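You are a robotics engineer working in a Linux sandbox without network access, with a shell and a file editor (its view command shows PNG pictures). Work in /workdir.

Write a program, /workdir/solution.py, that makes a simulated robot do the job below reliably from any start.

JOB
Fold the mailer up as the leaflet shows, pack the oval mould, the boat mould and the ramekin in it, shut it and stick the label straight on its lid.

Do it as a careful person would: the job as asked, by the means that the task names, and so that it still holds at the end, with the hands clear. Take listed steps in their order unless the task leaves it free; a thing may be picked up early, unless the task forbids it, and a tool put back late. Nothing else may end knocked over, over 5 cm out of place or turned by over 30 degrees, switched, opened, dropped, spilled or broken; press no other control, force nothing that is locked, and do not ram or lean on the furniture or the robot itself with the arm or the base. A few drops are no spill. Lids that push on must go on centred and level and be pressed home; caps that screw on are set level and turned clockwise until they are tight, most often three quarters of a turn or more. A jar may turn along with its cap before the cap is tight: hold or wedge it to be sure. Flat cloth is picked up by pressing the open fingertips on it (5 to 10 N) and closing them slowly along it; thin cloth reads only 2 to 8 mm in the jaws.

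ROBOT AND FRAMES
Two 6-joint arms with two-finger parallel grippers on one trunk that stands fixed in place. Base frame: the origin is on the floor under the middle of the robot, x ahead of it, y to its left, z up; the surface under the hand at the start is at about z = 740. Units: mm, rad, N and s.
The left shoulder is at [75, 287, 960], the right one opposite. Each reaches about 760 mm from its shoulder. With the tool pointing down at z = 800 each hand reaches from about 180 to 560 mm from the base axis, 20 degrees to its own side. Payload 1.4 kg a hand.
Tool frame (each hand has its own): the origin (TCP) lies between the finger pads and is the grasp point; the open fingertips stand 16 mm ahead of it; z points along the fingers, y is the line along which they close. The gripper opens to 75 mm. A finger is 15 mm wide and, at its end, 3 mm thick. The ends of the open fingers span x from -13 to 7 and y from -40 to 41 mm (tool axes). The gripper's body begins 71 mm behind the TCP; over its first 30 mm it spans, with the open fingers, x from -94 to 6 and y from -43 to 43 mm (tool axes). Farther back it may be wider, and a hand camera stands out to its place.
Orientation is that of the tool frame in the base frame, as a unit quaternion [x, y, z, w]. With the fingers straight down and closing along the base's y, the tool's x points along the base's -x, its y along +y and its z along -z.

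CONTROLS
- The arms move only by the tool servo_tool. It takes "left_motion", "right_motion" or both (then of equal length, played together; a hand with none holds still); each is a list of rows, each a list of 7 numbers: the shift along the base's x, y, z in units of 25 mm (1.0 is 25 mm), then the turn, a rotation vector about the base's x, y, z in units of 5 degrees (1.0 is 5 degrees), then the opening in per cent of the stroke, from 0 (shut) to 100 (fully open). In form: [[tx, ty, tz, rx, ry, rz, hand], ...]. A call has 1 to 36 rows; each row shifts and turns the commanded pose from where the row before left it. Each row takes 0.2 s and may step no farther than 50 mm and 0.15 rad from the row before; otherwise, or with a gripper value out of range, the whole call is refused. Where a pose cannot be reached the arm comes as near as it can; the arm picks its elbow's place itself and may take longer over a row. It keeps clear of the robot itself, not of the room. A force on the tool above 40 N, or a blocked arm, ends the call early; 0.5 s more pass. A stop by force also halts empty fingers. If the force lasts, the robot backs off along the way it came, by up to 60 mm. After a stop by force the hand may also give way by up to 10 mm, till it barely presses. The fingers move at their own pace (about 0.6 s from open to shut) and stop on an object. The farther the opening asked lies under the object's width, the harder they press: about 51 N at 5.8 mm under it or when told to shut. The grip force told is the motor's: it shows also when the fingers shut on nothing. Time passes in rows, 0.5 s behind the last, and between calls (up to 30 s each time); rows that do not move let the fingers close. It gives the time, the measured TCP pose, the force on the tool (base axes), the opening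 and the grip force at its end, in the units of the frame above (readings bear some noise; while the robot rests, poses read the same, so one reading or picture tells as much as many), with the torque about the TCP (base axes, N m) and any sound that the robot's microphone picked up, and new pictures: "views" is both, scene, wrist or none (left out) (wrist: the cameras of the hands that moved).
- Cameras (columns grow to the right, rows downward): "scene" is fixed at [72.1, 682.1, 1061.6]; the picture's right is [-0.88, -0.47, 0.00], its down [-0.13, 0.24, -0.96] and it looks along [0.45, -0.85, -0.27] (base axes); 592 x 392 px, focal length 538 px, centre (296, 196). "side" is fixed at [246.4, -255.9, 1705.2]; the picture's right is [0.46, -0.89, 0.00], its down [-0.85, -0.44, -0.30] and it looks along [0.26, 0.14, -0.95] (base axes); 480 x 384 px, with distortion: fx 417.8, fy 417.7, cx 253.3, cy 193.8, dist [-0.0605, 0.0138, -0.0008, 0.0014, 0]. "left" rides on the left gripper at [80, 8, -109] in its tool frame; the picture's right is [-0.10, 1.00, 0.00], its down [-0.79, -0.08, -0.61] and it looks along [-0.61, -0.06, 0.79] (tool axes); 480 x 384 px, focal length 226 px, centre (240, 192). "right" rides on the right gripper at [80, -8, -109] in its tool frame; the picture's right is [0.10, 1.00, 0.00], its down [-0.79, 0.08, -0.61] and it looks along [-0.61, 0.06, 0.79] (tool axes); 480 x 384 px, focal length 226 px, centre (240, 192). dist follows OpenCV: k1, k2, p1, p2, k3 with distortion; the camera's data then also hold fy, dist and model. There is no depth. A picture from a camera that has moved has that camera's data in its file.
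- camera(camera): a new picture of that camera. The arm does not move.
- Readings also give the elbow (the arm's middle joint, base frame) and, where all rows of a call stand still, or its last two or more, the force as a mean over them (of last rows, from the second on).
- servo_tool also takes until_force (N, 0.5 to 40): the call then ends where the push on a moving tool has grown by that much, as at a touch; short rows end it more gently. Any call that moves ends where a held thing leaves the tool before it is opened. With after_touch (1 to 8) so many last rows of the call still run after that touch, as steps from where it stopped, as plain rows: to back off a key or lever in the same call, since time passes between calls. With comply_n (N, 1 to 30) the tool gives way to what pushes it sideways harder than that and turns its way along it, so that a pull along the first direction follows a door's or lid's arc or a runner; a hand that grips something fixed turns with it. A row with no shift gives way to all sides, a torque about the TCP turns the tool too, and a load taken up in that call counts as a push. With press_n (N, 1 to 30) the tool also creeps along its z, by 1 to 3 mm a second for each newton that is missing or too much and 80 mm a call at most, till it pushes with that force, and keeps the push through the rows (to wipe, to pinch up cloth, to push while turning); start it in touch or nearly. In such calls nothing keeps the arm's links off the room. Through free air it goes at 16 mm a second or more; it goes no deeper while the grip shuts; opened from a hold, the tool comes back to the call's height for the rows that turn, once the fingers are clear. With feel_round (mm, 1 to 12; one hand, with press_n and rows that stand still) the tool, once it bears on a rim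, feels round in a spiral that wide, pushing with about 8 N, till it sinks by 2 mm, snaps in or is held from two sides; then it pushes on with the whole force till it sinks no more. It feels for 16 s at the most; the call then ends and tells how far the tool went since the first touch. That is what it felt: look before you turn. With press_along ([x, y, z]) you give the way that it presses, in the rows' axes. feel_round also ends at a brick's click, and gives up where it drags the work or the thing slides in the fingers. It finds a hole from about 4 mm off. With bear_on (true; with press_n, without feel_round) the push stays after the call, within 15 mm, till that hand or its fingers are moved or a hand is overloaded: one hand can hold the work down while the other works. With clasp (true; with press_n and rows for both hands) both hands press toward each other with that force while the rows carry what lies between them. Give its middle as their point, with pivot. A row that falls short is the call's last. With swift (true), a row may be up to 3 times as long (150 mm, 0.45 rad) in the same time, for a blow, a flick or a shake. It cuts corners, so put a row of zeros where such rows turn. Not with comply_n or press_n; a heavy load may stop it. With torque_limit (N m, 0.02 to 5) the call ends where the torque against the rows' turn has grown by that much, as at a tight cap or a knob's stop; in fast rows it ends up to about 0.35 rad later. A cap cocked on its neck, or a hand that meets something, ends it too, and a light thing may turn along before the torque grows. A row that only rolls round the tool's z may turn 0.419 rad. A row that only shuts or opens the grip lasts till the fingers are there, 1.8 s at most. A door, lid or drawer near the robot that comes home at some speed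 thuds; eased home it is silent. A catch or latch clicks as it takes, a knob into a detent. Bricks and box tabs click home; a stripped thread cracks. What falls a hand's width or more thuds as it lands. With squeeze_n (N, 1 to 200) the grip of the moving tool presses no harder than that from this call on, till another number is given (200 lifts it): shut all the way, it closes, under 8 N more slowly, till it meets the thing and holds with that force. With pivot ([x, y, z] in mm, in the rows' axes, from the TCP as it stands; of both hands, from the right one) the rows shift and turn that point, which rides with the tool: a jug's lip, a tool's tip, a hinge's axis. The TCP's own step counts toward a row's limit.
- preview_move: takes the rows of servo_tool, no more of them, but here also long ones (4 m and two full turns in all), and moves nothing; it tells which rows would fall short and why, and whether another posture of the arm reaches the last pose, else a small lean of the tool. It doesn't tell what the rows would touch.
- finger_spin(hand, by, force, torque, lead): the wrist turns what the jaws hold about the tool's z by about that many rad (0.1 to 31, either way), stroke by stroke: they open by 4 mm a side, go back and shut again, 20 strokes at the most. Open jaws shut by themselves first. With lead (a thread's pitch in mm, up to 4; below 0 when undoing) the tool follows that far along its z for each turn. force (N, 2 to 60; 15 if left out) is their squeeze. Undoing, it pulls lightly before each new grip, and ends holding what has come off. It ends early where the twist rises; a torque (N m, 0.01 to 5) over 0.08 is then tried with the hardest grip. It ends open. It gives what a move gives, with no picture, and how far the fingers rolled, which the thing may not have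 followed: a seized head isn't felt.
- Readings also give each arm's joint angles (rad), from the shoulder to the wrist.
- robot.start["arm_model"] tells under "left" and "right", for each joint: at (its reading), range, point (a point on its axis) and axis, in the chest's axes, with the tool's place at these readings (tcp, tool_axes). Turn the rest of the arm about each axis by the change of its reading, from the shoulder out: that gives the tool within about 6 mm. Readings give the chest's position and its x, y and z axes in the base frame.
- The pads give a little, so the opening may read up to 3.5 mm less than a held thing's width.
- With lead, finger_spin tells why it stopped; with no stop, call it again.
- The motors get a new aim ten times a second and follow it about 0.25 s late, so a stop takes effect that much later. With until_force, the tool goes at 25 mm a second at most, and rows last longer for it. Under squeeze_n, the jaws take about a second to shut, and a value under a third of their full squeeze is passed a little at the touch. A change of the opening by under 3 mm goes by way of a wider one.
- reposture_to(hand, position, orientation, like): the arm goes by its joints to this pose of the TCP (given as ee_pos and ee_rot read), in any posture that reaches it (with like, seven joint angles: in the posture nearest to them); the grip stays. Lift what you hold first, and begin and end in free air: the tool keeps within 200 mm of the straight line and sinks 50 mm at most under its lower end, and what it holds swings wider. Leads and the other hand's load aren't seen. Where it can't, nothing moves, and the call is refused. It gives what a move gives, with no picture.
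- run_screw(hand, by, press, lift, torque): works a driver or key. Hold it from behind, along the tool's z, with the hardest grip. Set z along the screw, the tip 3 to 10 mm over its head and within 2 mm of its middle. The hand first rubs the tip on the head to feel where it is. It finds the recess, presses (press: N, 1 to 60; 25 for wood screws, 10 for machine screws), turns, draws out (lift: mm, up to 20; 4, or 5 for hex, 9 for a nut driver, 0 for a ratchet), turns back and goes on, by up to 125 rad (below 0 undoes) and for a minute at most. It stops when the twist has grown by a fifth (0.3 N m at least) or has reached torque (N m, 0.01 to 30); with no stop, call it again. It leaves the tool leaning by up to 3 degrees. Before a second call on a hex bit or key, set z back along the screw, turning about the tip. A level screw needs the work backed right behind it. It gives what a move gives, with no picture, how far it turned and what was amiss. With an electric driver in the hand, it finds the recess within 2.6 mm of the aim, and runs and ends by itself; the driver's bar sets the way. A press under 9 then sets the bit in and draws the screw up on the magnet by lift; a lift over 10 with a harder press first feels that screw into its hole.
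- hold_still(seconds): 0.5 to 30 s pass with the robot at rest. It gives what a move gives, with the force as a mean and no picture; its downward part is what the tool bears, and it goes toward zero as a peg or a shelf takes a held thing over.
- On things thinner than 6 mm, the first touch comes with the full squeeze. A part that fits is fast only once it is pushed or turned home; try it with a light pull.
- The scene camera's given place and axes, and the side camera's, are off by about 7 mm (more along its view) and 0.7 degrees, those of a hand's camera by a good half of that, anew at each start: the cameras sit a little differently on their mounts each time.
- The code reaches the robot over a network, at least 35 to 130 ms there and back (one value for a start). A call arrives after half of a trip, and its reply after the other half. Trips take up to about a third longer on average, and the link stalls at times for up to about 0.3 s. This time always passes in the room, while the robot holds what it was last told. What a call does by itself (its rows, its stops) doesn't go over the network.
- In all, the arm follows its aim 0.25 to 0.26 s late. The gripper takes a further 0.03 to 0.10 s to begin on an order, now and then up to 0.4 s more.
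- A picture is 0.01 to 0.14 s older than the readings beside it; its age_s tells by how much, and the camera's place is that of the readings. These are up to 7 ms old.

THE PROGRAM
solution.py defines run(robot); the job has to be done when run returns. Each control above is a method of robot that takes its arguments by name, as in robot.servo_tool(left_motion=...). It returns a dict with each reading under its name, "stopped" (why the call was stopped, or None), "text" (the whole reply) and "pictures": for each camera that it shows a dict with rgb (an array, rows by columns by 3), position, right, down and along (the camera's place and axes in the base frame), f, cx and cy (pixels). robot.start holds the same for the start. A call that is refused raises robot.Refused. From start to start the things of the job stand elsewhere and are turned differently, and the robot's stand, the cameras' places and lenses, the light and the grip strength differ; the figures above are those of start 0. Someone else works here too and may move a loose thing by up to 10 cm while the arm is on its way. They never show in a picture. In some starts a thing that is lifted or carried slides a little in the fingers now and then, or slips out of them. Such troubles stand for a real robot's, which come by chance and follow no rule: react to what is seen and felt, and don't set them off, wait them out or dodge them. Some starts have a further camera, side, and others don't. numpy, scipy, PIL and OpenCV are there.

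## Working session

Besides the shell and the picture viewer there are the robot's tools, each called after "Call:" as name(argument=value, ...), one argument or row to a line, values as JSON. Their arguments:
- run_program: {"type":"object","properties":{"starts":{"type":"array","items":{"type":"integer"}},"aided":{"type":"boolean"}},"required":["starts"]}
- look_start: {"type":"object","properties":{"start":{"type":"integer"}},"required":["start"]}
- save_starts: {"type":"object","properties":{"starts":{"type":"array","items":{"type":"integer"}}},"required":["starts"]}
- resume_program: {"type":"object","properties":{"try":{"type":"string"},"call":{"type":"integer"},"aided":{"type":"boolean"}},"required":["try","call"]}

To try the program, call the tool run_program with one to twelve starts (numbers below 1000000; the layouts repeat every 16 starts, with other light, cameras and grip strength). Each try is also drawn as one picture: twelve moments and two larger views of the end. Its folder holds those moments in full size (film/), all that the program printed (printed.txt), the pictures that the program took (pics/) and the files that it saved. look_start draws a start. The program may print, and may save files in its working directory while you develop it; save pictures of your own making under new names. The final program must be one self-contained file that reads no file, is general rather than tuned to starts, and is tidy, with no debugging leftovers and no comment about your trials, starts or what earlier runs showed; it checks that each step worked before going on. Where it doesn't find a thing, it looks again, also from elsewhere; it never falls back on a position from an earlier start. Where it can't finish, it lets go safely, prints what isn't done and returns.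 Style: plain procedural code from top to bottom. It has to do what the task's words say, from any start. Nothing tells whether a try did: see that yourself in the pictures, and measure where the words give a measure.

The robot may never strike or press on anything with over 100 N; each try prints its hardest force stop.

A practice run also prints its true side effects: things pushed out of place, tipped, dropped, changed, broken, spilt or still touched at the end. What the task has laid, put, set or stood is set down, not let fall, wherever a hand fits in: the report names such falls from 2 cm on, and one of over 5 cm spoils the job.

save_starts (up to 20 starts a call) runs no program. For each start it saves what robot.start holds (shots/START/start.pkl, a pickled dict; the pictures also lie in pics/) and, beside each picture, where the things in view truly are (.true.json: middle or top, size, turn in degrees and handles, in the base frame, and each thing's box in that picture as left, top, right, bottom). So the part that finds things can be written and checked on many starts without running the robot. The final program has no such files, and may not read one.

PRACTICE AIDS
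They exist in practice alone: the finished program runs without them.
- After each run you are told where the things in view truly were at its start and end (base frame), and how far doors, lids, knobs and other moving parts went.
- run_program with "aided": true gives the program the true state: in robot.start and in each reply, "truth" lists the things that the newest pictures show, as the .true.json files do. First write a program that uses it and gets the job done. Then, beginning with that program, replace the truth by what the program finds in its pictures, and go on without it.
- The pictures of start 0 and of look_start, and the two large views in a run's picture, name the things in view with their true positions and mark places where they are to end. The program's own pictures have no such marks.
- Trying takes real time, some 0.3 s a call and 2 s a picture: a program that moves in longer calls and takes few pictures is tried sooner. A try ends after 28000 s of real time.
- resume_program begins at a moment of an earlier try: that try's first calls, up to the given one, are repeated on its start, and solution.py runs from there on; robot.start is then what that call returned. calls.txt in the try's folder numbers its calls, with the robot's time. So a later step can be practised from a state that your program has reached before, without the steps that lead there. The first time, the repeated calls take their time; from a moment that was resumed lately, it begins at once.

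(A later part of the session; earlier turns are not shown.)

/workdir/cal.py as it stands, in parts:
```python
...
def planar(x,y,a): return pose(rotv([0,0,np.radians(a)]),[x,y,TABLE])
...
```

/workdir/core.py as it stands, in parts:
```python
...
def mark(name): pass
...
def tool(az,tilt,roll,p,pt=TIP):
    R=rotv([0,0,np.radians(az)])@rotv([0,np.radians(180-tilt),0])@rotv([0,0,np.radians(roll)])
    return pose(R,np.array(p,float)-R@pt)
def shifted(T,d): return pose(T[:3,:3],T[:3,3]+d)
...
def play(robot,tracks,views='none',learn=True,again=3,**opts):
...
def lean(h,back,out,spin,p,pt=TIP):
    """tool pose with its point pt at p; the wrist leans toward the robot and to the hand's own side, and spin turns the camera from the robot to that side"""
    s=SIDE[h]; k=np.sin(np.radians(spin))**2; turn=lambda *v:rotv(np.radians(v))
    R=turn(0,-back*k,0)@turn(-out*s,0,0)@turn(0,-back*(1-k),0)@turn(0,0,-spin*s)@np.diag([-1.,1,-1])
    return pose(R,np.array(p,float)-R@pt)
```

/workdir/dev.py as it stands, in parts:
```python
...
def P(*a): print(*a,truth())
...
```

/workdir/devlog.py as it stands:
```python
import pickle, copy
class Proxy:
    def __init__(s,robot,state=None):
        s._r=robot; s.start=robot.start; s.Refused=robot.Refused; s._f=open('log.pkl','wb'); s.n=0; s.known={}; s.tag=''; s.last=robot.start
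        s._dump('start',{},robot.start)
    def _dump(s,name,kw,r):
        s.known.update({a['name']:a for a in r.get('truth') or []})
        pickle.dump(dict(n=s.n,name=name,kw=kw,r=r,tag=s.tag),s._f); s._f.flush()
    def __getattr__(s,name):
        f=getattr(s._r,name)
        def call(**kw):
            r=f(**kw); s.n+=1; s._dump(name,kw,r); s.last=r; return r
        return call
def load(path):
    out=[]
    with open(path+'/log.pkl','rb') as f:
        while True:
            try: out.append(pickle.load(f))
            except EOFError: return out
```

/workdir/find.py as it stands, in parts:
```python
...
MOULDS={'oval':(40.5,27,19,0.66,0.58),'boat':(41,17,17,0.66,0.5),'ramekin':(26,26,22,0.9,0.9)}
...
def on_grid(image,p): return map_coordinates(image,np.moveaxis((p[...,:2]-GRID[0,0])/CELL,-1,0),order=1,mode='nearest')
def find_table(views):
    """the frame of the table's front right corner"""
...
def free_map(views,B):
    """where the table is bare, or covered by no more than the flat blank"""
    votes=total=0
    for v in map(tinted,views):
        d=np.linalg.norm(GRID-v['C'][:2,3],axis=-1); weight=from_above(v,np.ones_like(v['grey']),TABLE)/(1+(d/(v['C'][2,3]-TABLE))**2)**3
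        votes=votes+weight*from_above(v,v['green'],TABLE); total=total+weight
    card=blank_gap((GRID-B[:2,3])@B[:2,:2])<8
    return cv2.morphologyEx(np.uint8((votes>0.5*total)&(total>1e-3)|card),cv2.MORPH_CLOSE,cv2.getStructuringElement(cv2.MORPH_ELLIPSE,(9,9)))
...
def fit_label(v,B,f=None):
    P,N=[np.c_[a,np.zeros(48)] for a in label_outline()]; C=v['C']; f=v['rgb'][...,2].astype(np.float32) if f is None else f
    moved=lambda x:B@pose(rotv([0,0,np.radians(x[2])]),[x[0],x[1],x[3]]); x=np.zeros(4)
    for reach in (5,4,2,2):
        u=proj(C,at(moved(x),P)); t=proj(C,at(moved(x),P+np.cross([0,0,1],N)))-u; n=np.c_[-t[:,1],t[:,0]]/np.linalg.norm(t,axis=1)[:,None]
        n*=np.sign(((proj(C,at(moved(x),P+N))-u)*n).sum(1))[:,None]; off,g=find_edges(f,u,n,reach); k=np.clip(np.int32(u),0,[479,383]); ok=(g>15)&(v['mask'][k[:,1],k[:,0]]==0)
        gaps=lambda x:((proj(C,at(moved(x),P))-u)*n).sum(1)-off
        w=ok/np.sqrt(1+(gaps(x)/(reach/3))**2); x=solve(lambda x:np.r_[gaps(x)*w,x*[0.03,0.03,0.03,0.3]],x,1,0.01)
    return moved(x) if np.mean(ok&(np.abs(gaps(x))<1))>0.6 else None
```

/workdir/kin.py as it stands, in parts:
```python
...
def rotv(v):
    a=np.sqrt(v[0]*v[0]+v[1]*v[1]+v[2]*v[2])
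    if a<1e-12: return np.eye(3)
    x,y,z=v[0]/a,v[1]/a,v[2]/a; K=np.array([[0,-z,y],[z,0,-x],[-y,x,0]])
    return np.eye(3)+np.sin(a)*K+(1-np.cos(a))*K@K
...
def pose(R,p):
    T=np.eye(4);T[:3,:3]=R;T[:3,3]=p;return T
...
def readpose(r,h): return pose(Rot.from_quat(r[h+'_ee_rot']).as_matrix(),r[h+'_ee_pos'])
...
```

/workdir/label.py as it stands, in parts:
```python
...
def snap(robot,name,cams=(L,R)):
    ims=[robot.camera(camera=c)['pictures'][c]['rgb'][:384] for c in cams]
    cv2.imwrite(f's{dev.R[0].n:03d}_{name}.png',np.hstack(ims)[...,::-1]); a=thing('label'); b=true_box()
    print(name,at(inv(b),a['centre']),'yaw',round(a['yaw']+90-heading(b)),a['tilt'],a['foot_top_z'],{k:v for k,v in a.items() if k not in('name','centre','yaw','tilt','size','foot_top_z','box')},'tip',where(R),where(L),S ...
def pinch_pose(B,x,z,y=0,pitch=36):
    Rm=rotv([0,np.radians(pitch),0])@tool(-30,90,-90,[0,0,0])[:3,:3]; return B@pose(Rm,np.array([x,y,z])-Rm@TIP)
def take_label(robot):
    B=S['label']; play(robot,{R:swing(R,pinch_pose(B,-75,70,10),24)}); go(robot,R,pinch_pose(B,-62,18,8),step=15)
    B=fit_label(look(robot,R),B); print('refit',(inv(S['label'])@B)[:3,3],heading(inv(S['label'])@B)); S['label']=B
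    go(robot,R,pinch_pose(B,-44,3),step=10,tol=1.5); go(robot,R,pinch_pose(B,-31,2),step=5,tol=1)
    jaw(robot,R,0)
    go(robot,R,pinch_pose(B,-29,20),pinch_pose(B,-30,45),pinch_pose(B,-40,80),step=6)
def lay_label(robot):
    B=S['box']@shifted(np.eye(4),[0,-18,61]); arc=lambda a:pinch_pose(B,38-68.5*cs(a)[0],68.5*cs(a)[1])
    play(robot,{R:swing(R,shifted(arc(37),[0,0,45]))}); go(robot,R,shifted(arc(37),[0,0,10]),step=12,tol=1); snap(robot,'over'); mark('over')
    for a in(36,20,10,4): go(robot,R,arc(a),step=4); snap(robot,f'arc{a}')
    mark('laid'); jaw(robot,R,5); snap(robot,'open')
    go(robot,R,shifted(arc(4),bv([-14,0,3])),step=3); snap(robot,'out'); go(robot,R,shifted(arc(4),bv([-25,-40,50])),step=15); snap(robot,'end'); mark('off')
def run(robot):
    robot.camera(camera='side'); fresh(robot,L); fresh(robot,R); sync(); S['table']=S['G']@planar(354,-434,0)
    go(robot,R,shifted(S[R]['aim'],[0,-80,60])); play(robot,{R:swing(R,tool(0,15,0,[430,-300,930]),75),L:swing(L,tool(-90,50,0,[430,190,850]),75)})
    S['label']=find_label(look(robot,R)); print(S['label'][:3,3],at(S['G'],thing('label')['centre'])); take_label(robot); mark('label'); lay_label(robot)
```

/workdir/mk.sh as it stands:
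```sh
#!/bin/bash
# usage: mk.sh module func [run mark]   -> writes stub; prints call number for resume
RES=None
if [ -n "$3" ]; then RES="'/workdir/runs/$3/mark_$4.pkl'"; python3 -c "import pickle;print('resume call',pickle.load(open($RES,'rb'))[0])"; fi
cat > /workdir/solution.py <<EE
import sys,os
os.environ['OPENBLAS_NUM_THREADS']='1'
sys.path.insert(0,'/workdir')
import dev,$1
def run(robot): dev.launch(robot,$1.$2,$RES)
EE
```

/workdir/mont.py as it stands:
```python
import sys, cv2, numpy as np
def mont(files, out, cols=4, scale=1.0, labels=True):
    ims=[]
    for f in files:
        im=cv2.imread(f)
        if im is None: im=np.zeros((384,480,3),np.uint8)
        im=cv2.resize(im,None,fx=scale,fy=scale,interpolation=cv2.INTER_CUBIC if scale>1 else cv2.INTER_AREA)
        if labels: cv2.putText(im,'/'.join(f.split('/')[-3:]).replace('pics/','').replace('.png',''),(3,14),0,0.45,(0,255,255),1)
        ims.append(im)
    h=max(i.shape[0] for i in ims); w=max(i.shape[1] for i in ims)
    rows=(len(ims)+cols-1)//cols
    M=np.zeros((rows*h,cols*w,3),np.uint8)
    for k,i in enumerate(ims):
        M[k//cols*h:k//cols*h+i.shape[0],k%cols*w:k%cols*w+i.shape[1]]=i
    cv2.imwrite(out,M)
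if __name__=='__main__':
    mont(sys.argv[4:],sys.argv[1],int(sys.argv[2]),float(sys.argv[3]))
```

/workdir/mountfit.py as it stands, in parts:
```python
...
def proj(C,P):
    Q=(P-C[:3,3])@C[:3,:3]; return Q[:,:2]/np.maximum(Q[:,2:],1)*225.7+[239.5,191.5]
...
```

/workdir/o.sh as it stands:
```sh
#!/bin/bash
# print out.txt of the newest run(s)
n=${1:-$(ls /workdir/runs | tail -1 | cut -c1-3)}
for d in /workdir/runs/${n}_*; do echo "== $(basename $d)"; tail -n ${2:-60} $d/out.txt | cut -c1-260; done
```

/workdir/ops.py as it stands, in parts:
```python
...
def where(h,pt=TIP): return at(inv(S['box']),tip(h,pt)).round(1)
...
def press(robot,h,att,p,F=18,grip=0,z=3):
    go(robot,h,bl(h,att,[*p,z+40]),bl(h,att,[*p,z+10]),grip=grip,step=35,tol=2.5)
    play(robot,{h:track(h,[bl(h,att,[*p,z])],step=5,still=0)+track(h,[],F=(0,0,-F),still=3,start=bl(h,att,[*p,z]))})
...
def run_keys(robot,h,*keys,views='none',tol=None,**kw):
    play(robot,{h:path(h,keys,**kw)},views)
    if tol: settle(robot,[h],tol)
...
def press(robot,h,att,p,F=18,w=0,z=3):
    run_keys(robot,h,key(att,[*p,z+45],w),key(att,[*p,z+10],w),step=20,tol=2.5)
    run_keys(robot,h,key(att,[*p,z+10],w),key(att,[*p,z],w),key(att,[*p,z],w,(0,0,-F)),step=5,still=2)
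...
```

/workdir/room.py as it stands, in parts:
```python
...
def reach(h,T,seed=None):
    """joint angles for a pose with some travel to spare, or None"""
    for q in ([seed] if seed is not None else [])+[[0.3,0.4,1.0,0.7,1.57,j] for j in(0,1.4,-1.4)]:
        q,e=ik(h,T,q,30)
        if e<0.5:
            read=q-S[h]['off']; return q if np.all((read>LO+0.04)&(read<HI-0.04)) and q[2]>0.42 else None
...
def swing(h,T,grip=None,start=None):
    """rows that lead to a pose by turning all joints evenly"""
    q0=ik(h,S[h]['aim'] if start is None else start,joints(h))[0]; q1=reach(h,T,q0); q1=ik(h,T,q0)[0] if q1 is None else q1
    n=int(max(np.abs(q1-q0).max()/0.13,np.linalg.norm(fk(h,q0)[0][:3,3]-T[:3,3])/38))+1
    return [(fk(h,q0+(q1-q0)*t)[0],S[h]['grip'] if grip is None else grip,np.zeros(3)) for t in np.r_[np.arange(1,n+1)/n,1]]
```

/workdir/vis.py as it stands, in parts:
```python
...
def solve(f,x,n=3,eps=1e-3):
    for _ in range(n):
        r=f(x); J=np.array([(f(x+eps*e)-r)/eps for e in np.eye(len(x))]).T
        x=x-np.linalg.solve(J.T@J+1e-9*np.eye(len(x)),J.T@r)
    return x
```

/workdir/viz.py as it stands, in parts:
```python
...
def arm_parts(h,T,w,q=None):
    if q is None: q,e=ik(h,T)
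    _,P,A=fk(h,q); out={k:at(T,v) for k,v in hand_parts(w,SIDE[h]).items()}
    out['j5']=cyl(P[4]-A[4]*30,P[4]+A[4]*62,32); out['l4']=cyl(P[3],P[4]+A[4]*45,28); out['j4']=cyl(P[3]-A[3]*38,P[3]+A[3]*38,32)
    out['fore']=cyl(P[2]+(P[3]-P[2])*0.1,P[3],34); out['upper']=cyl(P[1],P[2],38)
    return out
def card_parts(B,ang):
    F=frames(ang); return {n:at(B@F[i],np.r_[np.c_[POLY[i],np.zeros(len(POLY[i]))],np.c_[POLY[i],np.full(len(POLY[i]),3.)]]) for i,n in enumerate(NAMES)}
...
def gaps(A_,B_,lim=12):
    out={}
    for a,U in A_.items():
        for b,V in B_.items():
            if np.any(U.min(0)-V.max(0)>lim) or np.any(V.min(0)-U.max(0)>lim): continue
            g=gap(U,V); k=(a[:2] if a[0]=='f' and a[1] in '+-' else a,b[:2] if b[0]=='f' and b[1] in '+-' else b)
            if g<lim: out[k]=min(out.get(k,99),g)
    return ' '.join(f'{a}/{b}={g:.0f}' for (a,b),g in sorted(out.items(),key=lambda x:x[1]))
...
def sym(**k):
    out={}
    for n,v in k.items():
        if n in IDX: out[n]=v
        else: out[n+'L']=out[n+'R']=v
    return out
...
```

View /workdir/pics/o.png

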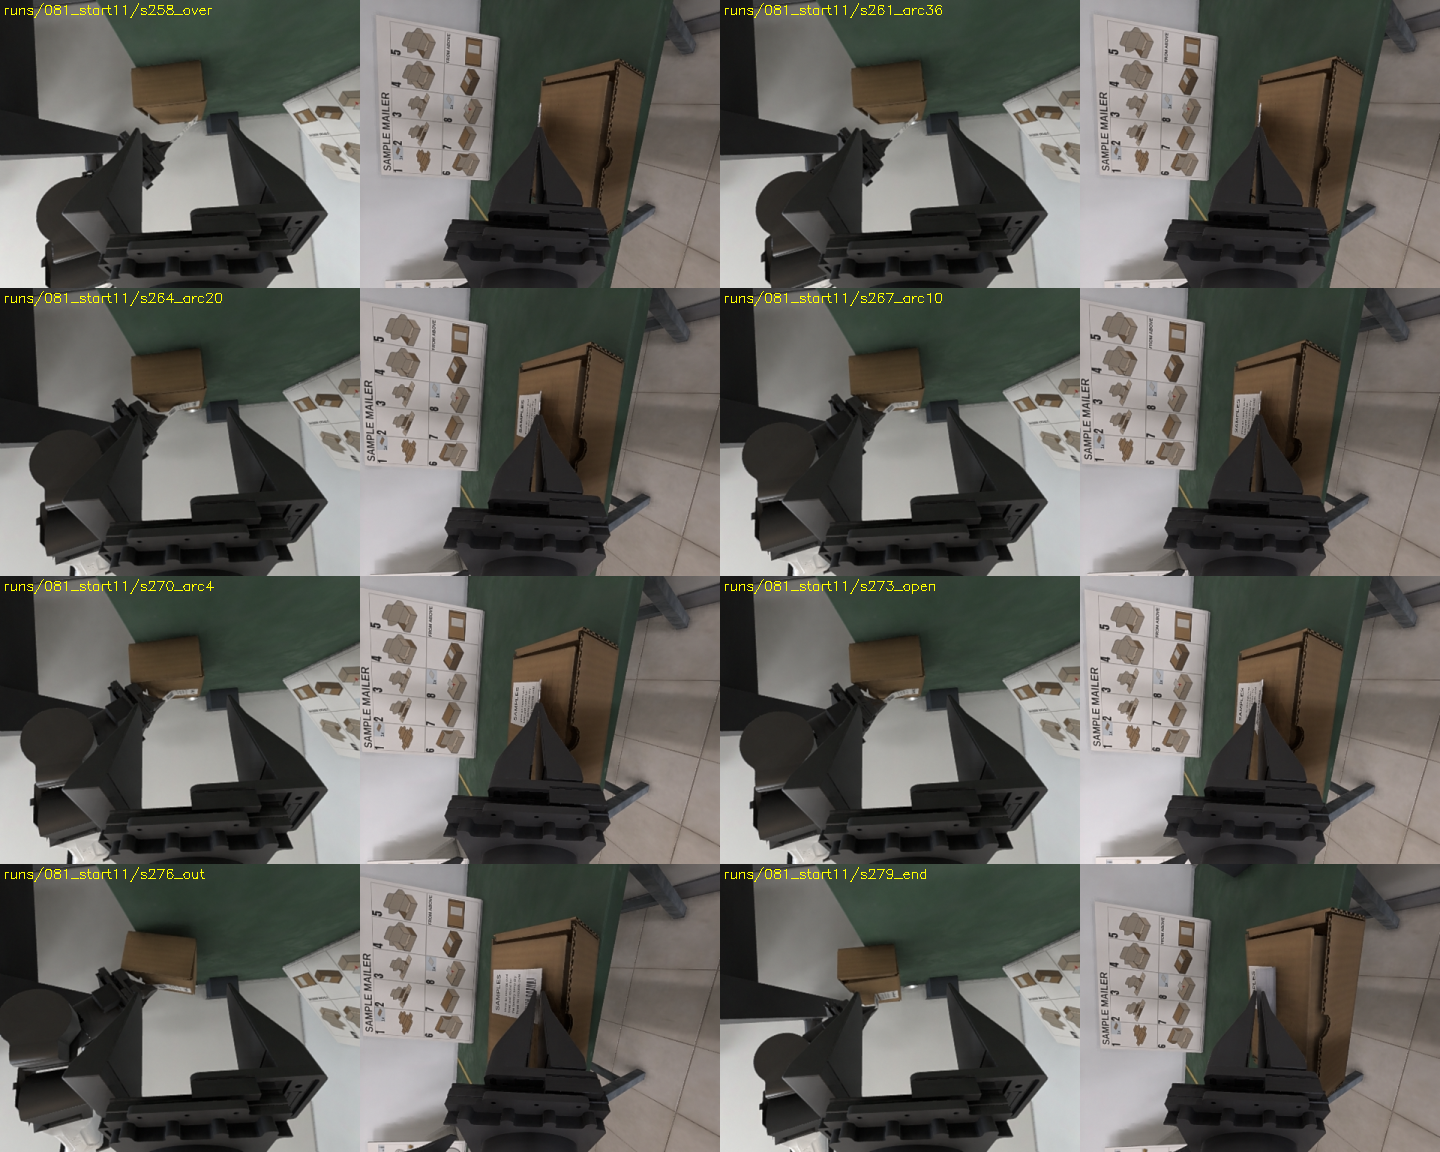

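```bash
cd /workdir; cat > t1.py <<'E'
from viz import *
from room import *
import devlog
for run,ns in(('079',(260,281,283,285,289,292,295)),('080',(252,266,269,275))):
    for e in devlog.load(f'runs/{run}_start11'):
        if e['n']+231 in ns:
            r=e['r']; p={h:arm_parts(h,readpose(r,h),r[h+'_width'],six(r,h)) for h in HANDS}; print(run,e['n']+231,gaps(p['left'],p['right'],60)[:80])
S['right']=dict(off=np.zeros(6)); S['left']=dict(off=np.zeros(6))
def grip(az,pitch,p): 
    R=rotv([0,np.radians(pitch),0])@tool(az,90,-90,[0,0,0])[:3,:3]; return pose(R,np.array(p)-R@TIP)
for bx in(400,430):
  B=planar(bx,0,0); T=B@grip(-30,36,[-33,-18,72]); p=arm_parts('right',T,4,reach('right',T))
  for a in((0,25,90),(-8,15,90),(-15,10,90),(-15,25,90),(-20,20,70),(-10,0,90),(-20,0,90)):
    T=B@lean('left',*a,[25,-18,62]); q=reach('left',T); print(bx,a,'no' if q is None else gaps(p,arm_parts('left',T,0,q),200)[:60])
E
python3 t1.py
```

```text
400 (0, 25, 90) body/body=33 f-/body=38 body/cam=42 f-/f-=48 f+/f-=52 f-/f+=
400 (-8, 15, 90) j4/upper=41 fore/upper=45 fore/fore=45 body/body=51 f-/f-=51
400 (-15, 10, 90) no
400 (-15, 25, 90) j4/upper=41 f-/f-=52 fore/upper=52 body/body=53 f+/f-=54 f-/
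400 (-20, 20, 70) no
400 (-10, 0, 90) no
400 (-20, 0, 90) no
430 (0, 25, 90) body/body=33 f-/body=38 body/cam=42 f-/f-=48 f+/f-=52 f-/f+=
430 (-8, 15, 90) fore/upper=5 j4/upper=5 fore/fore=7 j4/fore=19 l4/upper=29 l
430 (-15, 10, 90) no
430 (-15, 25, 90) j4/upper=6 fore/upper=13 fore/fore=17 j4/fore=18 l4/upper=38
430 (-20, 20, 70) no
430 (-10, 0, 90) no
430 (-20, 0, 90) no
```

```bash
cd /workdir; sed -i "s/e\['n'\]+231/e['n']/g" t1.py; sed -i 's/for a in((0,25,90),(-8.*/for a in((0,25,90),(0,35,90),(-5,30,90),(5,45,90),(0,35,110)):/; s/\[25,-18,62\]/[28,-18,62]/' t1.py; python3 t1.py
```

```text
079 260 f-/j5=24 f-/wrist=27 f-/j4=31 body/j4=32 body/j5=32 body/wrist=36 f-/l4=38 body/
079 281 body/j4=31 body/fore=36 body/l4=53 f-/j4=54
079 283 body/j4=31 body/fore=36 body/l4=53 f-/j4=55
079 285 body/j4=31 body/fore=36 body/l4=53 f-/j4=55
079 289 body/j4=31 body/fore=35 body/l4=53 f-/j4=54
079 292 body/j4=28 body/fore=42 body/l4=46 f-/j4=55
079 295 body/j4=34 body/fore=43 body/l4=51
080 252 f-/j4=9 body/j4=13 f-/j5=26 f-/wrist=28 f-/l4=29 body/l4=33 body/j5=38 body/wris
080 266 f-/j4=30 f-/fore=34 f-/j5=35 f-/wrist=37 body/j4=43 body/fore=44 f-/l4=49
080 269 f-/j4=31 f-/fore=33 body/j4=43 f-/j5=43 body/fore=44 f-/wrist=45 f-/l4=50
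080 275 f-/j4=30 f-/fore=33 body/j4=42 body/fore=43 f-/l4=52 f-/j5=53 f-/wrist=55
400 (0, 25, 90) body/body=35 f-/body=41 body/cam=45 f-/f-=51 f+/f-=55 f-/f+=
400 (0, 35, 90) body/body=28 f-/body=36 body/cam=43 f-/f-=50 f+/body=51 body
400 (-5, 30, 90) body/body=39 f-/body=46 body/cam=49 f-/f-=53 f+/f-=57 f-/f+=
400 (5, 45, 90) body/body=13 f-/body=25 f+/body=38 j4/fore=41 f-/f-=43 body/
400 (0, 35, 110) body/body=26 f-/body=35 f+/body=47 f-/f-=49 body/wrist=51 f-
430 (0, 25, 90) body/body=35 f-/body=41 body/cam=45 f-/f-=51 f+/f-=55 f-/f+=
430 (0, 35, 90) body/body=28 f-/body=36 body/cam=43 f-/f-=50 f+/body=51 body
430 (-5, 30, 90) body/body=39 f-/body=46 body/cam=49 f-/f-=53 f+/f-=57 f-/f+=
430 (5, 45, 90) body/body=13 f-/body=25 j4/fore=38 f+/body=38 f-/f-=43 body/
430 (0, 35, 110) body/body=26 f-/body=35 f+/body=47 f-/f-=49 body/wrist=51 f-
```

```bash
cd /workdir; python3 - <<'E'
s=open('find.py').read()
s=s.replace("-u)*n).sum(1)-off\n        w=ok/np.sqrt(1+(gaps(x)/(reach/3))**2); x=solve(lambda x:np.r_[gaps(x)*w,x*[0.03,0.03,0.03,0.3]]","-u)*n).sum(1)+0.35-off\n        w=ok/np.sqrt(1+(gaps(x)/(reach/3))**2); x=solve(lambda x:np.r_[gaps(x)*w,x*[0.03,0.03,0.03,0.3]]")
open('find.py','w').write(s)
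s=open('label.py').read()
s=s.replace("pinch_pose(B,-44,3)","pinch_pose(B,-44,5)").replace("pinch_pose(B,-31,2)","pinch_pose(B,-29,4)").replace("pinch_pose(B,-29,20),pinch_pose(B,-30,45)","pinch_pose(B,-27,20),pinch_pose(B,-28,45)")
a=s.index("def lay_label"); b=s.index('def run')
s=s[:a]+'''def lay_label(robot):
    B=S['box']@shifted(np.eye(4),[0,-18,61]); arc=lambda a:pinch_pose(B,36-57*cs(a)[0]-8,57*cs(a)[1]+6)
    play(robot,{R:swing(R,shifted(arc(38),[0,0,45]))}); go(robot,R,shifted(arc(38),[0,0,10]),step=12,tol=1); snap(robot,'over'); mark('over')
    go(robot,R,*[arc(a) for a in(38,28,16,4)],step=4); snap(robot,'laid')
    a=(-4,28,90); run_keys(robot,L,key(a,[40,110,130]),key(a,[28,-18,100]),step=20); press(robot,L,a,[26,-18],14,z=60); snap(robot,'press')
    jaw(robot,R,8); snap(robot,'open'); T=S[R]['aim']
    for i in range(1,5): go(robot,R,shifted(T,bv([-6*i,0,0])),step=3); P(where(R),S['r']['right_ft_force'])
    snap(robot,'out'); go(robot,R,shifted(T,bv([-35,-40,50])),step=15)
    run_keys(robot,L,key(a,[26,-18,62]),key(a,[26,10,100]),key((0,40,0),[30,150,130])); snap(robot,'end'); mark('off')
'''+s[b:]
open('label.py','w').write(s)
E
./mk.sh label run 075_start11 shut
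```

```text
resume call 231
```

Call:
resume_program(
  try="075_start11",
  call=231,
  aided=true,
)

```text
start 11: the program ran to its end; ended at 539 s after 52 calls; force stops 0; side effects: none; picture: runs/082_start11/film.png
truly, at the start (base frame, mm): mailer middle [427.0, -25.0, 741.0], turned -90.0 degrees; oval mould middle [450.0, -374.0, 749.0], turned -26.0 degrees; mailer inside top [431.0, -25.0, 743.0], turned -90.0 degrees; boat mould middle [470.0, 304.0, 748.0], turned 167.0 degrees; ramekin middle [577.0, 300.0, 751.0], turned 129.0 degrees; label middle [524.0, -355.0, 815.0], turned -90.0 degrees; mailer right front ear middle [348.0, -132.0, 741.0], turned to -0.0 degrees (shut 90.0, open 0.0); mailer left front ear middle [348.0, 83.0, 741.0], turned to -0.0 degrees (shut 90.0, open 0.0); mailer right wall top middle [427.0, -174.0, 741.0], turned to -0.0 degrees (shut 90.0, open 0.0); mailer right outer wall middle [427.0, -142.0, 741.0], turned to -0.0 degrees (shut 90.0, open 0.0); mailer right inner wall middle [427.0, -206.0, 741.0], turned to -0.0 degrees (shut 90.0, open 0.0); mailer left wall top middle [427.0, 125.0, 741.0], turned to -0.0 degrees (shut 90.0, open 0.0); mailer left outer wall middle [427.0, 93.0, 741.0], turned to -0.0 degrees (shut 90.0, open 0.0); mailer left inner wall middle [427.0, 157.0, 741.0], turned to -0.0 degrees (shut 90.0, open 0.0); mailer front wall middle [347.0, -24.0, 741.0], turned to -0.0 degrees (shut 90.0, open 0.0); mailer right back ear middle [506.0, -132.0, 741.0], turned to 0.0 degrees (shut 90.0, open 0.0)
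truly, at the end (base frame, mm): mailer middle [399.0, 8.0, 741.0], turned -87.0 degrees; oval mould middle [450.0, -374.0, 749.0], turned -26.0 degrees; boat mould middle [470.0, 304.0, 748.0], turned 167.0 degrees; ramekin middle [577.0, 300.0, 751.0], turned 129.0 degrees; label middle [406.0, -11.0, 799.0], turned -87.0 degrees; mailer right wall top middle [403.0, -77.0, 799.0], turned to 93.4 degrees (shut 90.0, open 0.0); mailer right front ear middle [374.0, -78.0, 769.0], turned to 89.4 degrees (shut 90.0, open 0.0); mailer front wall middle [347.0, 6.0, 770.0], turned to 88.9 degrees (shut 90.0, open 0.0); mailer tuck flap middle [353.0, 6.0, 769.0], turned to 81.9 degrees (shut 90.0, open 0.0); mailer left wall top middle [395.0, 94.0, 799.0], turned to 92.7 degrees (shut 90.0, open 0.0); mailer lid middle [405.0, 9.0, 797.0], turned to 97.0 degrees (shut 90.0, open 0.0); mailer right inner wall middle [403.0, -73.0, 771.0], turned to 85.8 degrees (shut 90.0, open 0.0); mailer right outer wall middle [403.0, -80.0, 771.0], turned to 89.5 degrees (shut 90.0, open 0.0); mailer left outer wall middle [395.0, 97.0, 771.0], turned to 89.5 degrees (shut 90.0, open 0.0); mailer left lid wing middle [402.0, 85.0, 776.0], turned to 92.0 degrees (shut 90.0, open 0.0); mailer left inner wall middle [395.0, 90.0, 771.0], turned to 86.6 degrees (shut 90.0, open 0.0)
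truly, parts that move: mailer right front ear turns from 90 (shut) to 0 (open) degrees: -0 at the start, -0 to 89.4 on the way, 89.4 at the end; mailer left front ear turns from 90 (shut) to 0 (open) degrees: -0 at the start, -0 to 89.4 on the way, 89.4 at the end; mailer right wall top turns from 90 (shut) to 0 (open) degrees: -0 at the start, -0 to 93.5 on the way, 93.4 at the end; mailer right outer wall turns from 90 (shut) to 0 (open) degrees: -0 at the start, -0 to 89.5 on the way, 89.5 at the end; mailer right inner wall turns from 90 (shut) to 0 (open) degrees: -0 at the start, -0 to 85.8 on the way, 85.8 at the end; mailer left wall top turns from 90 (shut) to 0 (open) degrees: -0 at the start, -0 to 92.8 on the way, 92.7 at the end; mailer left outer wall turns from 90 (shut) to 0 (open) degrees: -0 at the start, -0 to 89.5 on the way, 89.5 at the end; mailer left inner wall turns from 90 (shut) to 0 (open) degrees: -0 at the start, -0 to 86.6 on the way, 86.6 at the end
```

```bash
cd /workdir; ./o.sh "" 100 | cut -c1-190; d=$(ls -d runs/* | tail -1); python3 mont.py pics/o.png 2 0.75 $d/s*.png
```

```text
== 082_start11
240 [ 522.4 -369.1  814.3] [ 523.6 -367.6  815. ]
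244 refit [0.5 0.1 2.8] -0.6557532727428409
255 MARK label
260 over [ 12.  -18.7  91. ] yaw 1 40 [807.0, 855.0] {} tip [-16.7 -18.3 111.6] [ 24.9 190.9 111.6] 0.7 [2.1, 8.1, -1.7] [400.   9.]
260 MARK over
263 laid [  9.  -19.5  68. ] yaw 1 1 [801.0, 816.0] {} tip [-26.9 -19.2  72.9] [ 24.9 190.6 111.8] 0.7 [0.8, -0.7, 4.5] [399.   8.]
270 press [  8.  -19.4  67. ] yaw 0 3 [799.0, 816.0] {} tip [-27.5 -18.2  72.6] [ 25.7 -15.4  59.3] 0.7 [1.6, 1.0, 4.0] [399.   8.]
273 open [  9.  -19.5  69. ] yaw 0 3 [799.0, 819.0] {} tip [-23.6 -18.7  79. ] [ 25.3 -15.4  59.3] 8.5 [-0.2, -1.7, 1.3] [399.   8.]
274 [-35.2 -17.5  73.1] [2.1, 4.8, -1.9] Linner=87 Louter=90 Ltop=93 Lwing=92 Rinner=86 Router=90 Rtop=93 back=86 flap=82 front=89 lid=97 @[399.0, 8.0, 741.0] 3 t0
275 [-40.7 -17.5  70. ] [0.7, 3.7, -1.7]  @[399.0, 8.0, 741.0] 3 t0
276 [-46.8 -17.6  69.7] [2.1, 7.2, -2.5]  @[399.0, 8.0, 741.0] 3 t0
277 [-53.4 -19.8  67.8] [1.7, 4.0, -2.8]  @[399.0, 8.0, 741.0] 3 t0
279 out [  6.  -19.3  60. ] yaw 0 3 [799.0, 802.0] {} tip [-53.4 -19.8  67.8] [ 24.9 -15.2  58.8] 8.4 [1.7, 4.0, -2.8] [399.   8.]
283 end [  6.  -19.3  59. ] yaw 0 3 [797.0, 801.0] {} tip [-63.9 -58.9 120.9] [ 29.3 149.8 128.6] 8.5 [0.0, 7.8, -2.5] [399.   8.]
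283 MARK off
283 MARK end
283 END real 100 cpu 2 sim None
```

View /workdir/pics/o.png

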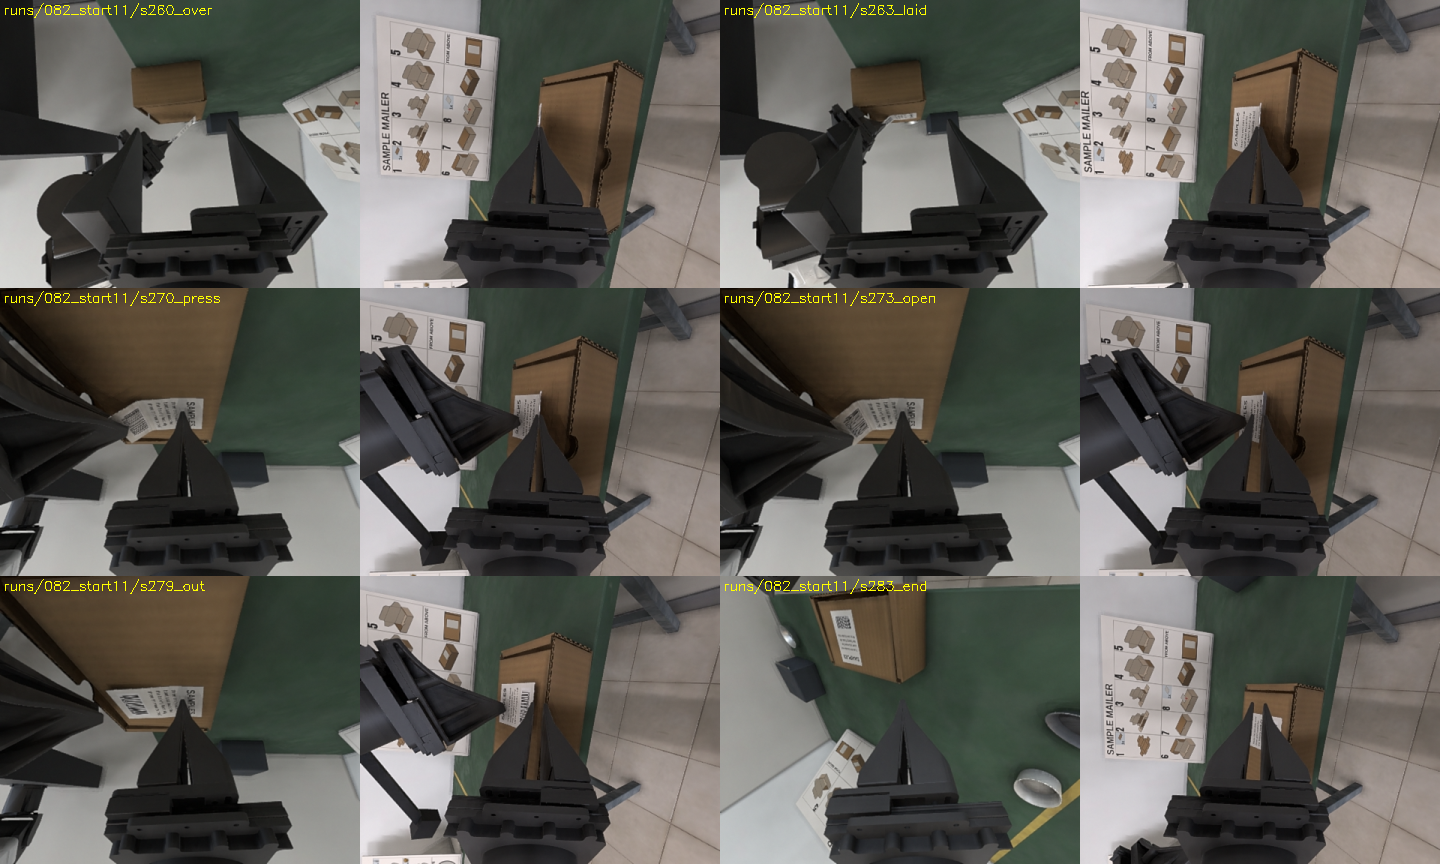

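```bash
cd /workdir; python3 -c "
from PIL import Image
im=Image.open('runs/082_start11/film.png'); print(im.size); w,h=im.size; im.crop((0,int(h*0.55),w,h)).save('pics/o.png')"
```

```text
(1280, 1000)
```

View /workdir/pics/o.png

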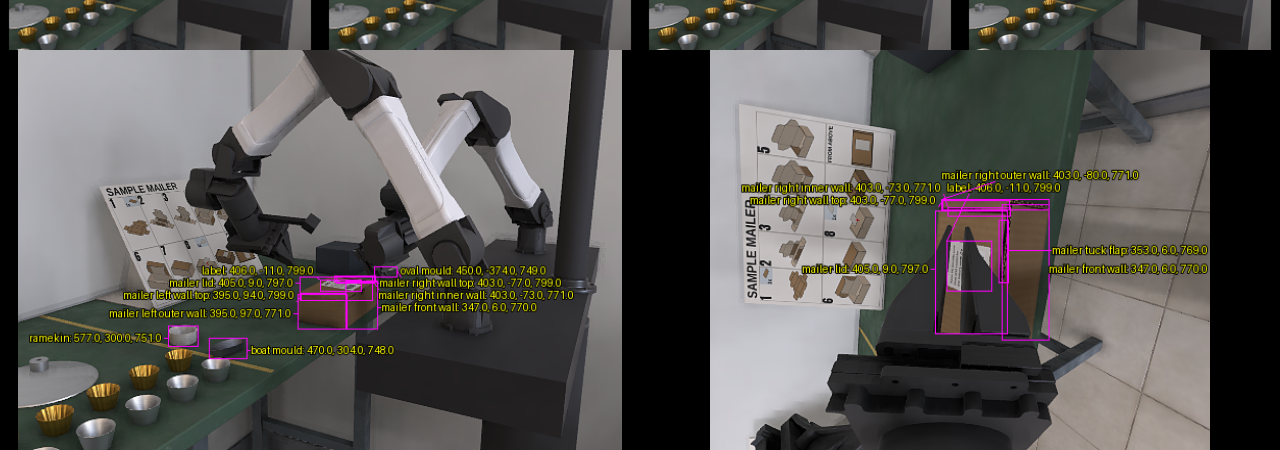

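```bash
cd /workdir; cat > t1.py <<'E'
from find import *
import pickle
ims=[]
for s,foot in zip((0,3,4,6,8,9,12,15),(0,)*8):
    d=pickle.load(open(f'runs/077_start{s}/views.pkl','rb')); vs=d['survey']; T=find_table(vs); fm=free_map(vs,d['box'])
    xs=np.arange(300,520,2.); foot=np.median([xs[np.argmax(on_grid(np.float32(fm),at(T,np.c_[xs,0*xs+y,0*xs]))<0.5)] for y in range(300,560,20)])
    ys=np.arange(400,900,2.); left=ys[np.argmax(on_grid(np.float32(fm),at(T,np.c_[0*ys+foot+15,ys,0*ys]))>0.5)]
    print(s,T[:2,3].round(),foot,left)
    a,b=np.meshgrid(np.arange(420,130,-0.8),np.arange(130,-10,-0.8)); Pw=at(T,np.dstack([foot+b*0.5,a,b*0.866])); best=None
    for v in vs+[v for _,v in d['close']]:
        u=proj(v['C'],Pw).astype(np.float32); ok=cv2.remap(1-v['mask'],u[...,0],u[...,1],cv2.INTER_NEAREST)[:,120:].mean()/np.linalg.norm(v['C'][:3,3]-Pw[80,250])**0.5
        if best is None or ok>best[0]: best=(ok,cv2.remap(v['rgb'],u[...,0],u[...,1],cv2.INTER_CUBIC))
    ims.append(best[1])
cv2.imwrite('pics/o.png',np.vstack([np.hstack(ims[:4]),np.hstack(ims[4:])])[...,::-1])
E
python3 t1.py
```

```text
0 [ 264. -480.] 398.0 632.0
3 [ 238. -587.] 402.0 640.0
4 [ 294. -494.] 398.0 634.0
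6 [ 237. -537.] 400.0 648.0
8 [ 200. -533.] 398.0 632.0
9 [ 292. -577.] 396.0 630.0
12 [ 310. -425.] 396.0 634.0
15 [ 198. -482.] 400.0 630.0
```

View /workdir/pics/o.png

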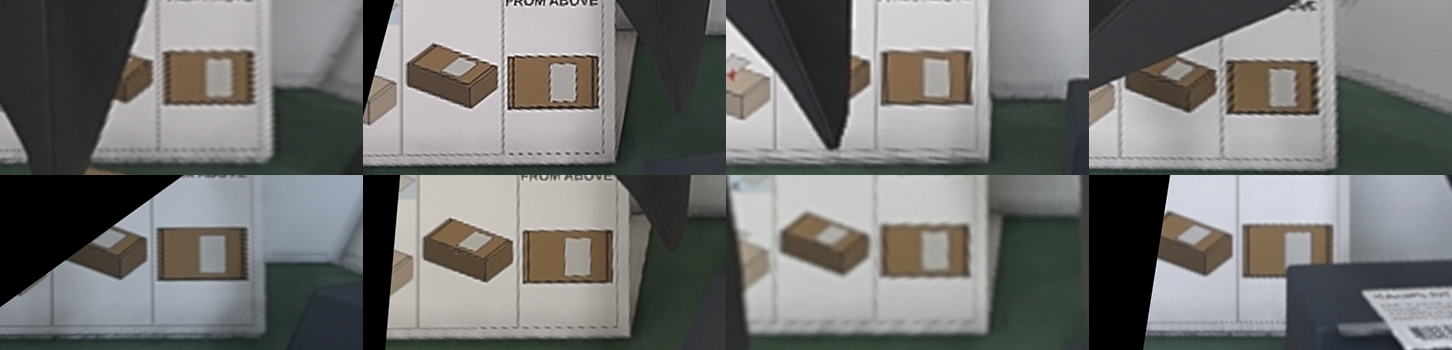

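```bash
cd /workdir; cat > t1.py <<'E'
from viz import *
from room import *
from scipy.optimize import differential_evolution
np.set_printoptions(precision=1,suppress=True,linewidth=200)
t=np.linspace(0,2*np.pi,90,endpoint=False); N=np.c_[np.cos(t),np.sin(t)]; N4=np.array([[1,0],[-1,0],[0,1],[0,-1.]])
def sup(n,x,y,a,N):
    A,Bb=MOULDS[n][:2]; c,s=np.cos(np.radians(a)),np.sin(np.radians(a)); return N@[x,y]+np.hypot(A*(N@[c,s]),Bb*(N@[-s,c]))
def marg(v):
    it=[('oval',*v[:3]),('boat',*v[3:6]),('ramekin',*v[6:8],0)]
    w=[np.array([50,45.5,75,75])-sup(*i,N4) for i in it]
    g=[(-sup(*a,N)-sup(*b,-N)).max()+1.5 for k,a in enumerate(it) for b in it[k+1:]]
    return np.r_[np.concatenate(w),g]
for lim in(0.1,12,25,40):
  for rx in((0,30),(-30,0)):
    r=differential_evolution(lambda v:-marg(v).min(),[(-10,10),(20,55),(-lim,lim),(-10,10),(-60,-30),(-lim,lim),rx,(-30,20)],seed=1,maxiter=120,tol=1e-3)
    print(lim,r.x,round(-r.fun,1))
E
time python3 t1.py
```

```text
0.1 [ -0.7  43.7   0.   -0.2 -53.7  -0.1  19.7  -9.6] 4.3
0.1 [  5.2  43.7  -0.    4.7 -53.7   0.1 -15.2  -9.6] 4.3
12 [ -0.8  42.9  10.2  -0.2 -52.8  -7.5  19.5  -9.7] 4.5
12 [  5.3  42.9 -10.2   4.8 -52.7   7.7 -15.   -9.7] 4.5
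25 [ -0.8  43.    9.6  -0.3 -52.7  -7.7  19.5  -9.7] 4.5
25 [  5.2  43.1  -8.6   4.8 -52.7   7.8 -14.9  -9.7] 4.5
40 [ -0.7  43.    9.4  -0.2 -52.8  -7.4  19.5  -9.7] 4.5
40 [  5.2  43.   -9.1   4.6 -52.9   7.  -15.   -9.7] 4.5
real	0m55.844s
user	0m57.481s
sys	0m0.163s
```

```bash
cd /workdir; cat > t1.py <<'E'
from viz import *
from room import *
S['right']=dict(off=np.zeros(6)); S['left']=dict(off=np.zeros(6))
B=planar(410,5,0); ang=sym(front=89,back=89,lid=3,outer=90,top=92,inner=87,fear=89,bear=89); C=card_parts(B,ang); C={k:v for k,v in C.items() if k[:4] not in('fear','bear','oute')}
for name,h,x,y in(('oval','right',0,43),('boat','left',0,-53)):
  a,b,ht,fa,fb=MOULDS[name]; s=SIDE[h]
  for back,turn,roll,gx in((36,5,10,0),(36,5,13,0),(38,5,13,0),(36,8,10,0),(36,0,16,0),(38,3,13,-2),(34,3,13,-5)):
    G=lean(h,back,3,0,[gx,0,ht-1],np.array([-1,0,8.])); Rm=rotv([-np.radians(roll)*s,0,0]); c=np.array([0,s*b*fb,0])
    M=B@pose(rotv([0,0,np.radians(-turn*s)]),[x,y,3])@pose(Rm,c-Rm@c); out=[]
    for z in(0,60):
        T=shifted(M@G,[0,0,z]); q=reach(h,T); p=arm_parts(h,T,2*b+5,q); out.append(gaps(p,C,9)+('' if q is not None else ' NO'))
    print(name,back,turn,roll,gx,*out,sep=' | ')
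T=B@lean('left',6,15,90,[-5,-9.7,14]); print(gaps(arm_parts('left',T,12),C,20),reach('left',T))
E
time python3 t1.py
```

```text
oval | 36 | 5 | 10 | 0 | f-/lid=0 f-/base=3 f+/innerL=4 f+/topL=6 body/lid=6 f+/lid=8 | f-/flap=1 body/flap=5 f+/flap=6 f-/lid=9
oval | 36 | 5 | 13 | 0 | f-/base=2 f-/lid=3 f+/innerL=6 body/lid=7 f+/lid=7 body/front=9 | f-/flap=1 body/flap=5 f+/flap=6 f-/lid=7
oval | 38 | 5 | 13 | 0 | f-/base=2 f-/lid=3 f+/innerL=6 body/front=6 f-/front=7 f+/topL=9 | f-/flap=3 body/flap=9
oval | 36 | 8 | 10 | 0 | f-/lid=0 body/lid=2 f-/base=3 f+/innerL=5 f+/topL=7 f+/lid=9 | f-/flap=-2 body/flap=2 f-/lid=6 f+/flap=7
oval | 36 | 0 | 16 | 0 | f-/base=1 body/front=2 f-/front=4 f-/lid=6 f+/innerL=6 f+/lid=7 | f+/flap=6 f-/flap=6
oval | 38 | 3 | 13 | -2 | body/front=1 f-/base=2 f-/front=3 f+/innerL=6 f+/topL=8 | f-/flap=8
oval | 34 | 3 | 13 | -5 | f-/base=2 body/front=4 f-/lid=4 f-/front=5 f+/innerL=6 f+/topL=9 | f-/flap=3 body/flap=7 f+/flap=7
boat | 36 | 5 | 10 | 0 | f+/lid=0 f+/base=2 f-/innerR=2 f-/topR=4 body/lid=5 body/front=7 f+/front=8 f-/lid=8 | f+/flap=2 f-/flap=6 body/flap=6 f+/lid=8
boat | 36 | 5 | 13 | 0 | f+/base=1 f+/lid=4 f-/innerR=5 body/front=6 body/lid=7 f-/lid=7 f-/topR=7 f+/front=8 | f+/flap=2 f-/flap=5 body/flap=5 f+/lid=6
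boat | 38 | 5 | 13 | 0 | f+/base=1 body/front=3 f+/lid=4 f-/innerR=5 f+/front=6 f-/topR=7 | f+/flap=2 f-/flap=8 body/flap=9
boat | 36 | 8 | 10 | 0 | body/lid=1 f+/lid=2 f+/base=2 f-/innerR=4 f-/topR=6 f-/lid=8 | f+/flap=-0 body/flap=2 f-/flap=5 f+/lid=6
boat | 36 | 0 | 16 | 0 | body/front=-1 f+/base=1 f+/front=2 f-/innerR=5 f+/lid=6 f-/lid=7 f-/topR=8 | f+/flap=5 f-/flap=6
boat | 38 | 3 | 13 | -2 | body/front=-1 f+/base=1 f+/front=2 f-/innerR=4 f-/topR=6 | f+/flap=7
boat | 34 | 3 | 13 | -5 | f+/base=1 body/front=2 f+/lid=4 f+/front=4 f-/innerR=5 f-/topR=7 f-/lid=8 | f+/flap=2 f-/flap=7 body/flap=8 f+/lid=8
j5/flap=5 f-/base=6 f+/base=7 f-/front=13 body/lid=15 l4/flap=18 body/wingR=18 [ 0.74647486  0.80014198  1.55960585  0.52736938  1.44906222 -0.8225284 ]
real	0m2.233s
user	0m2.252s
sys	0m0.140s
```

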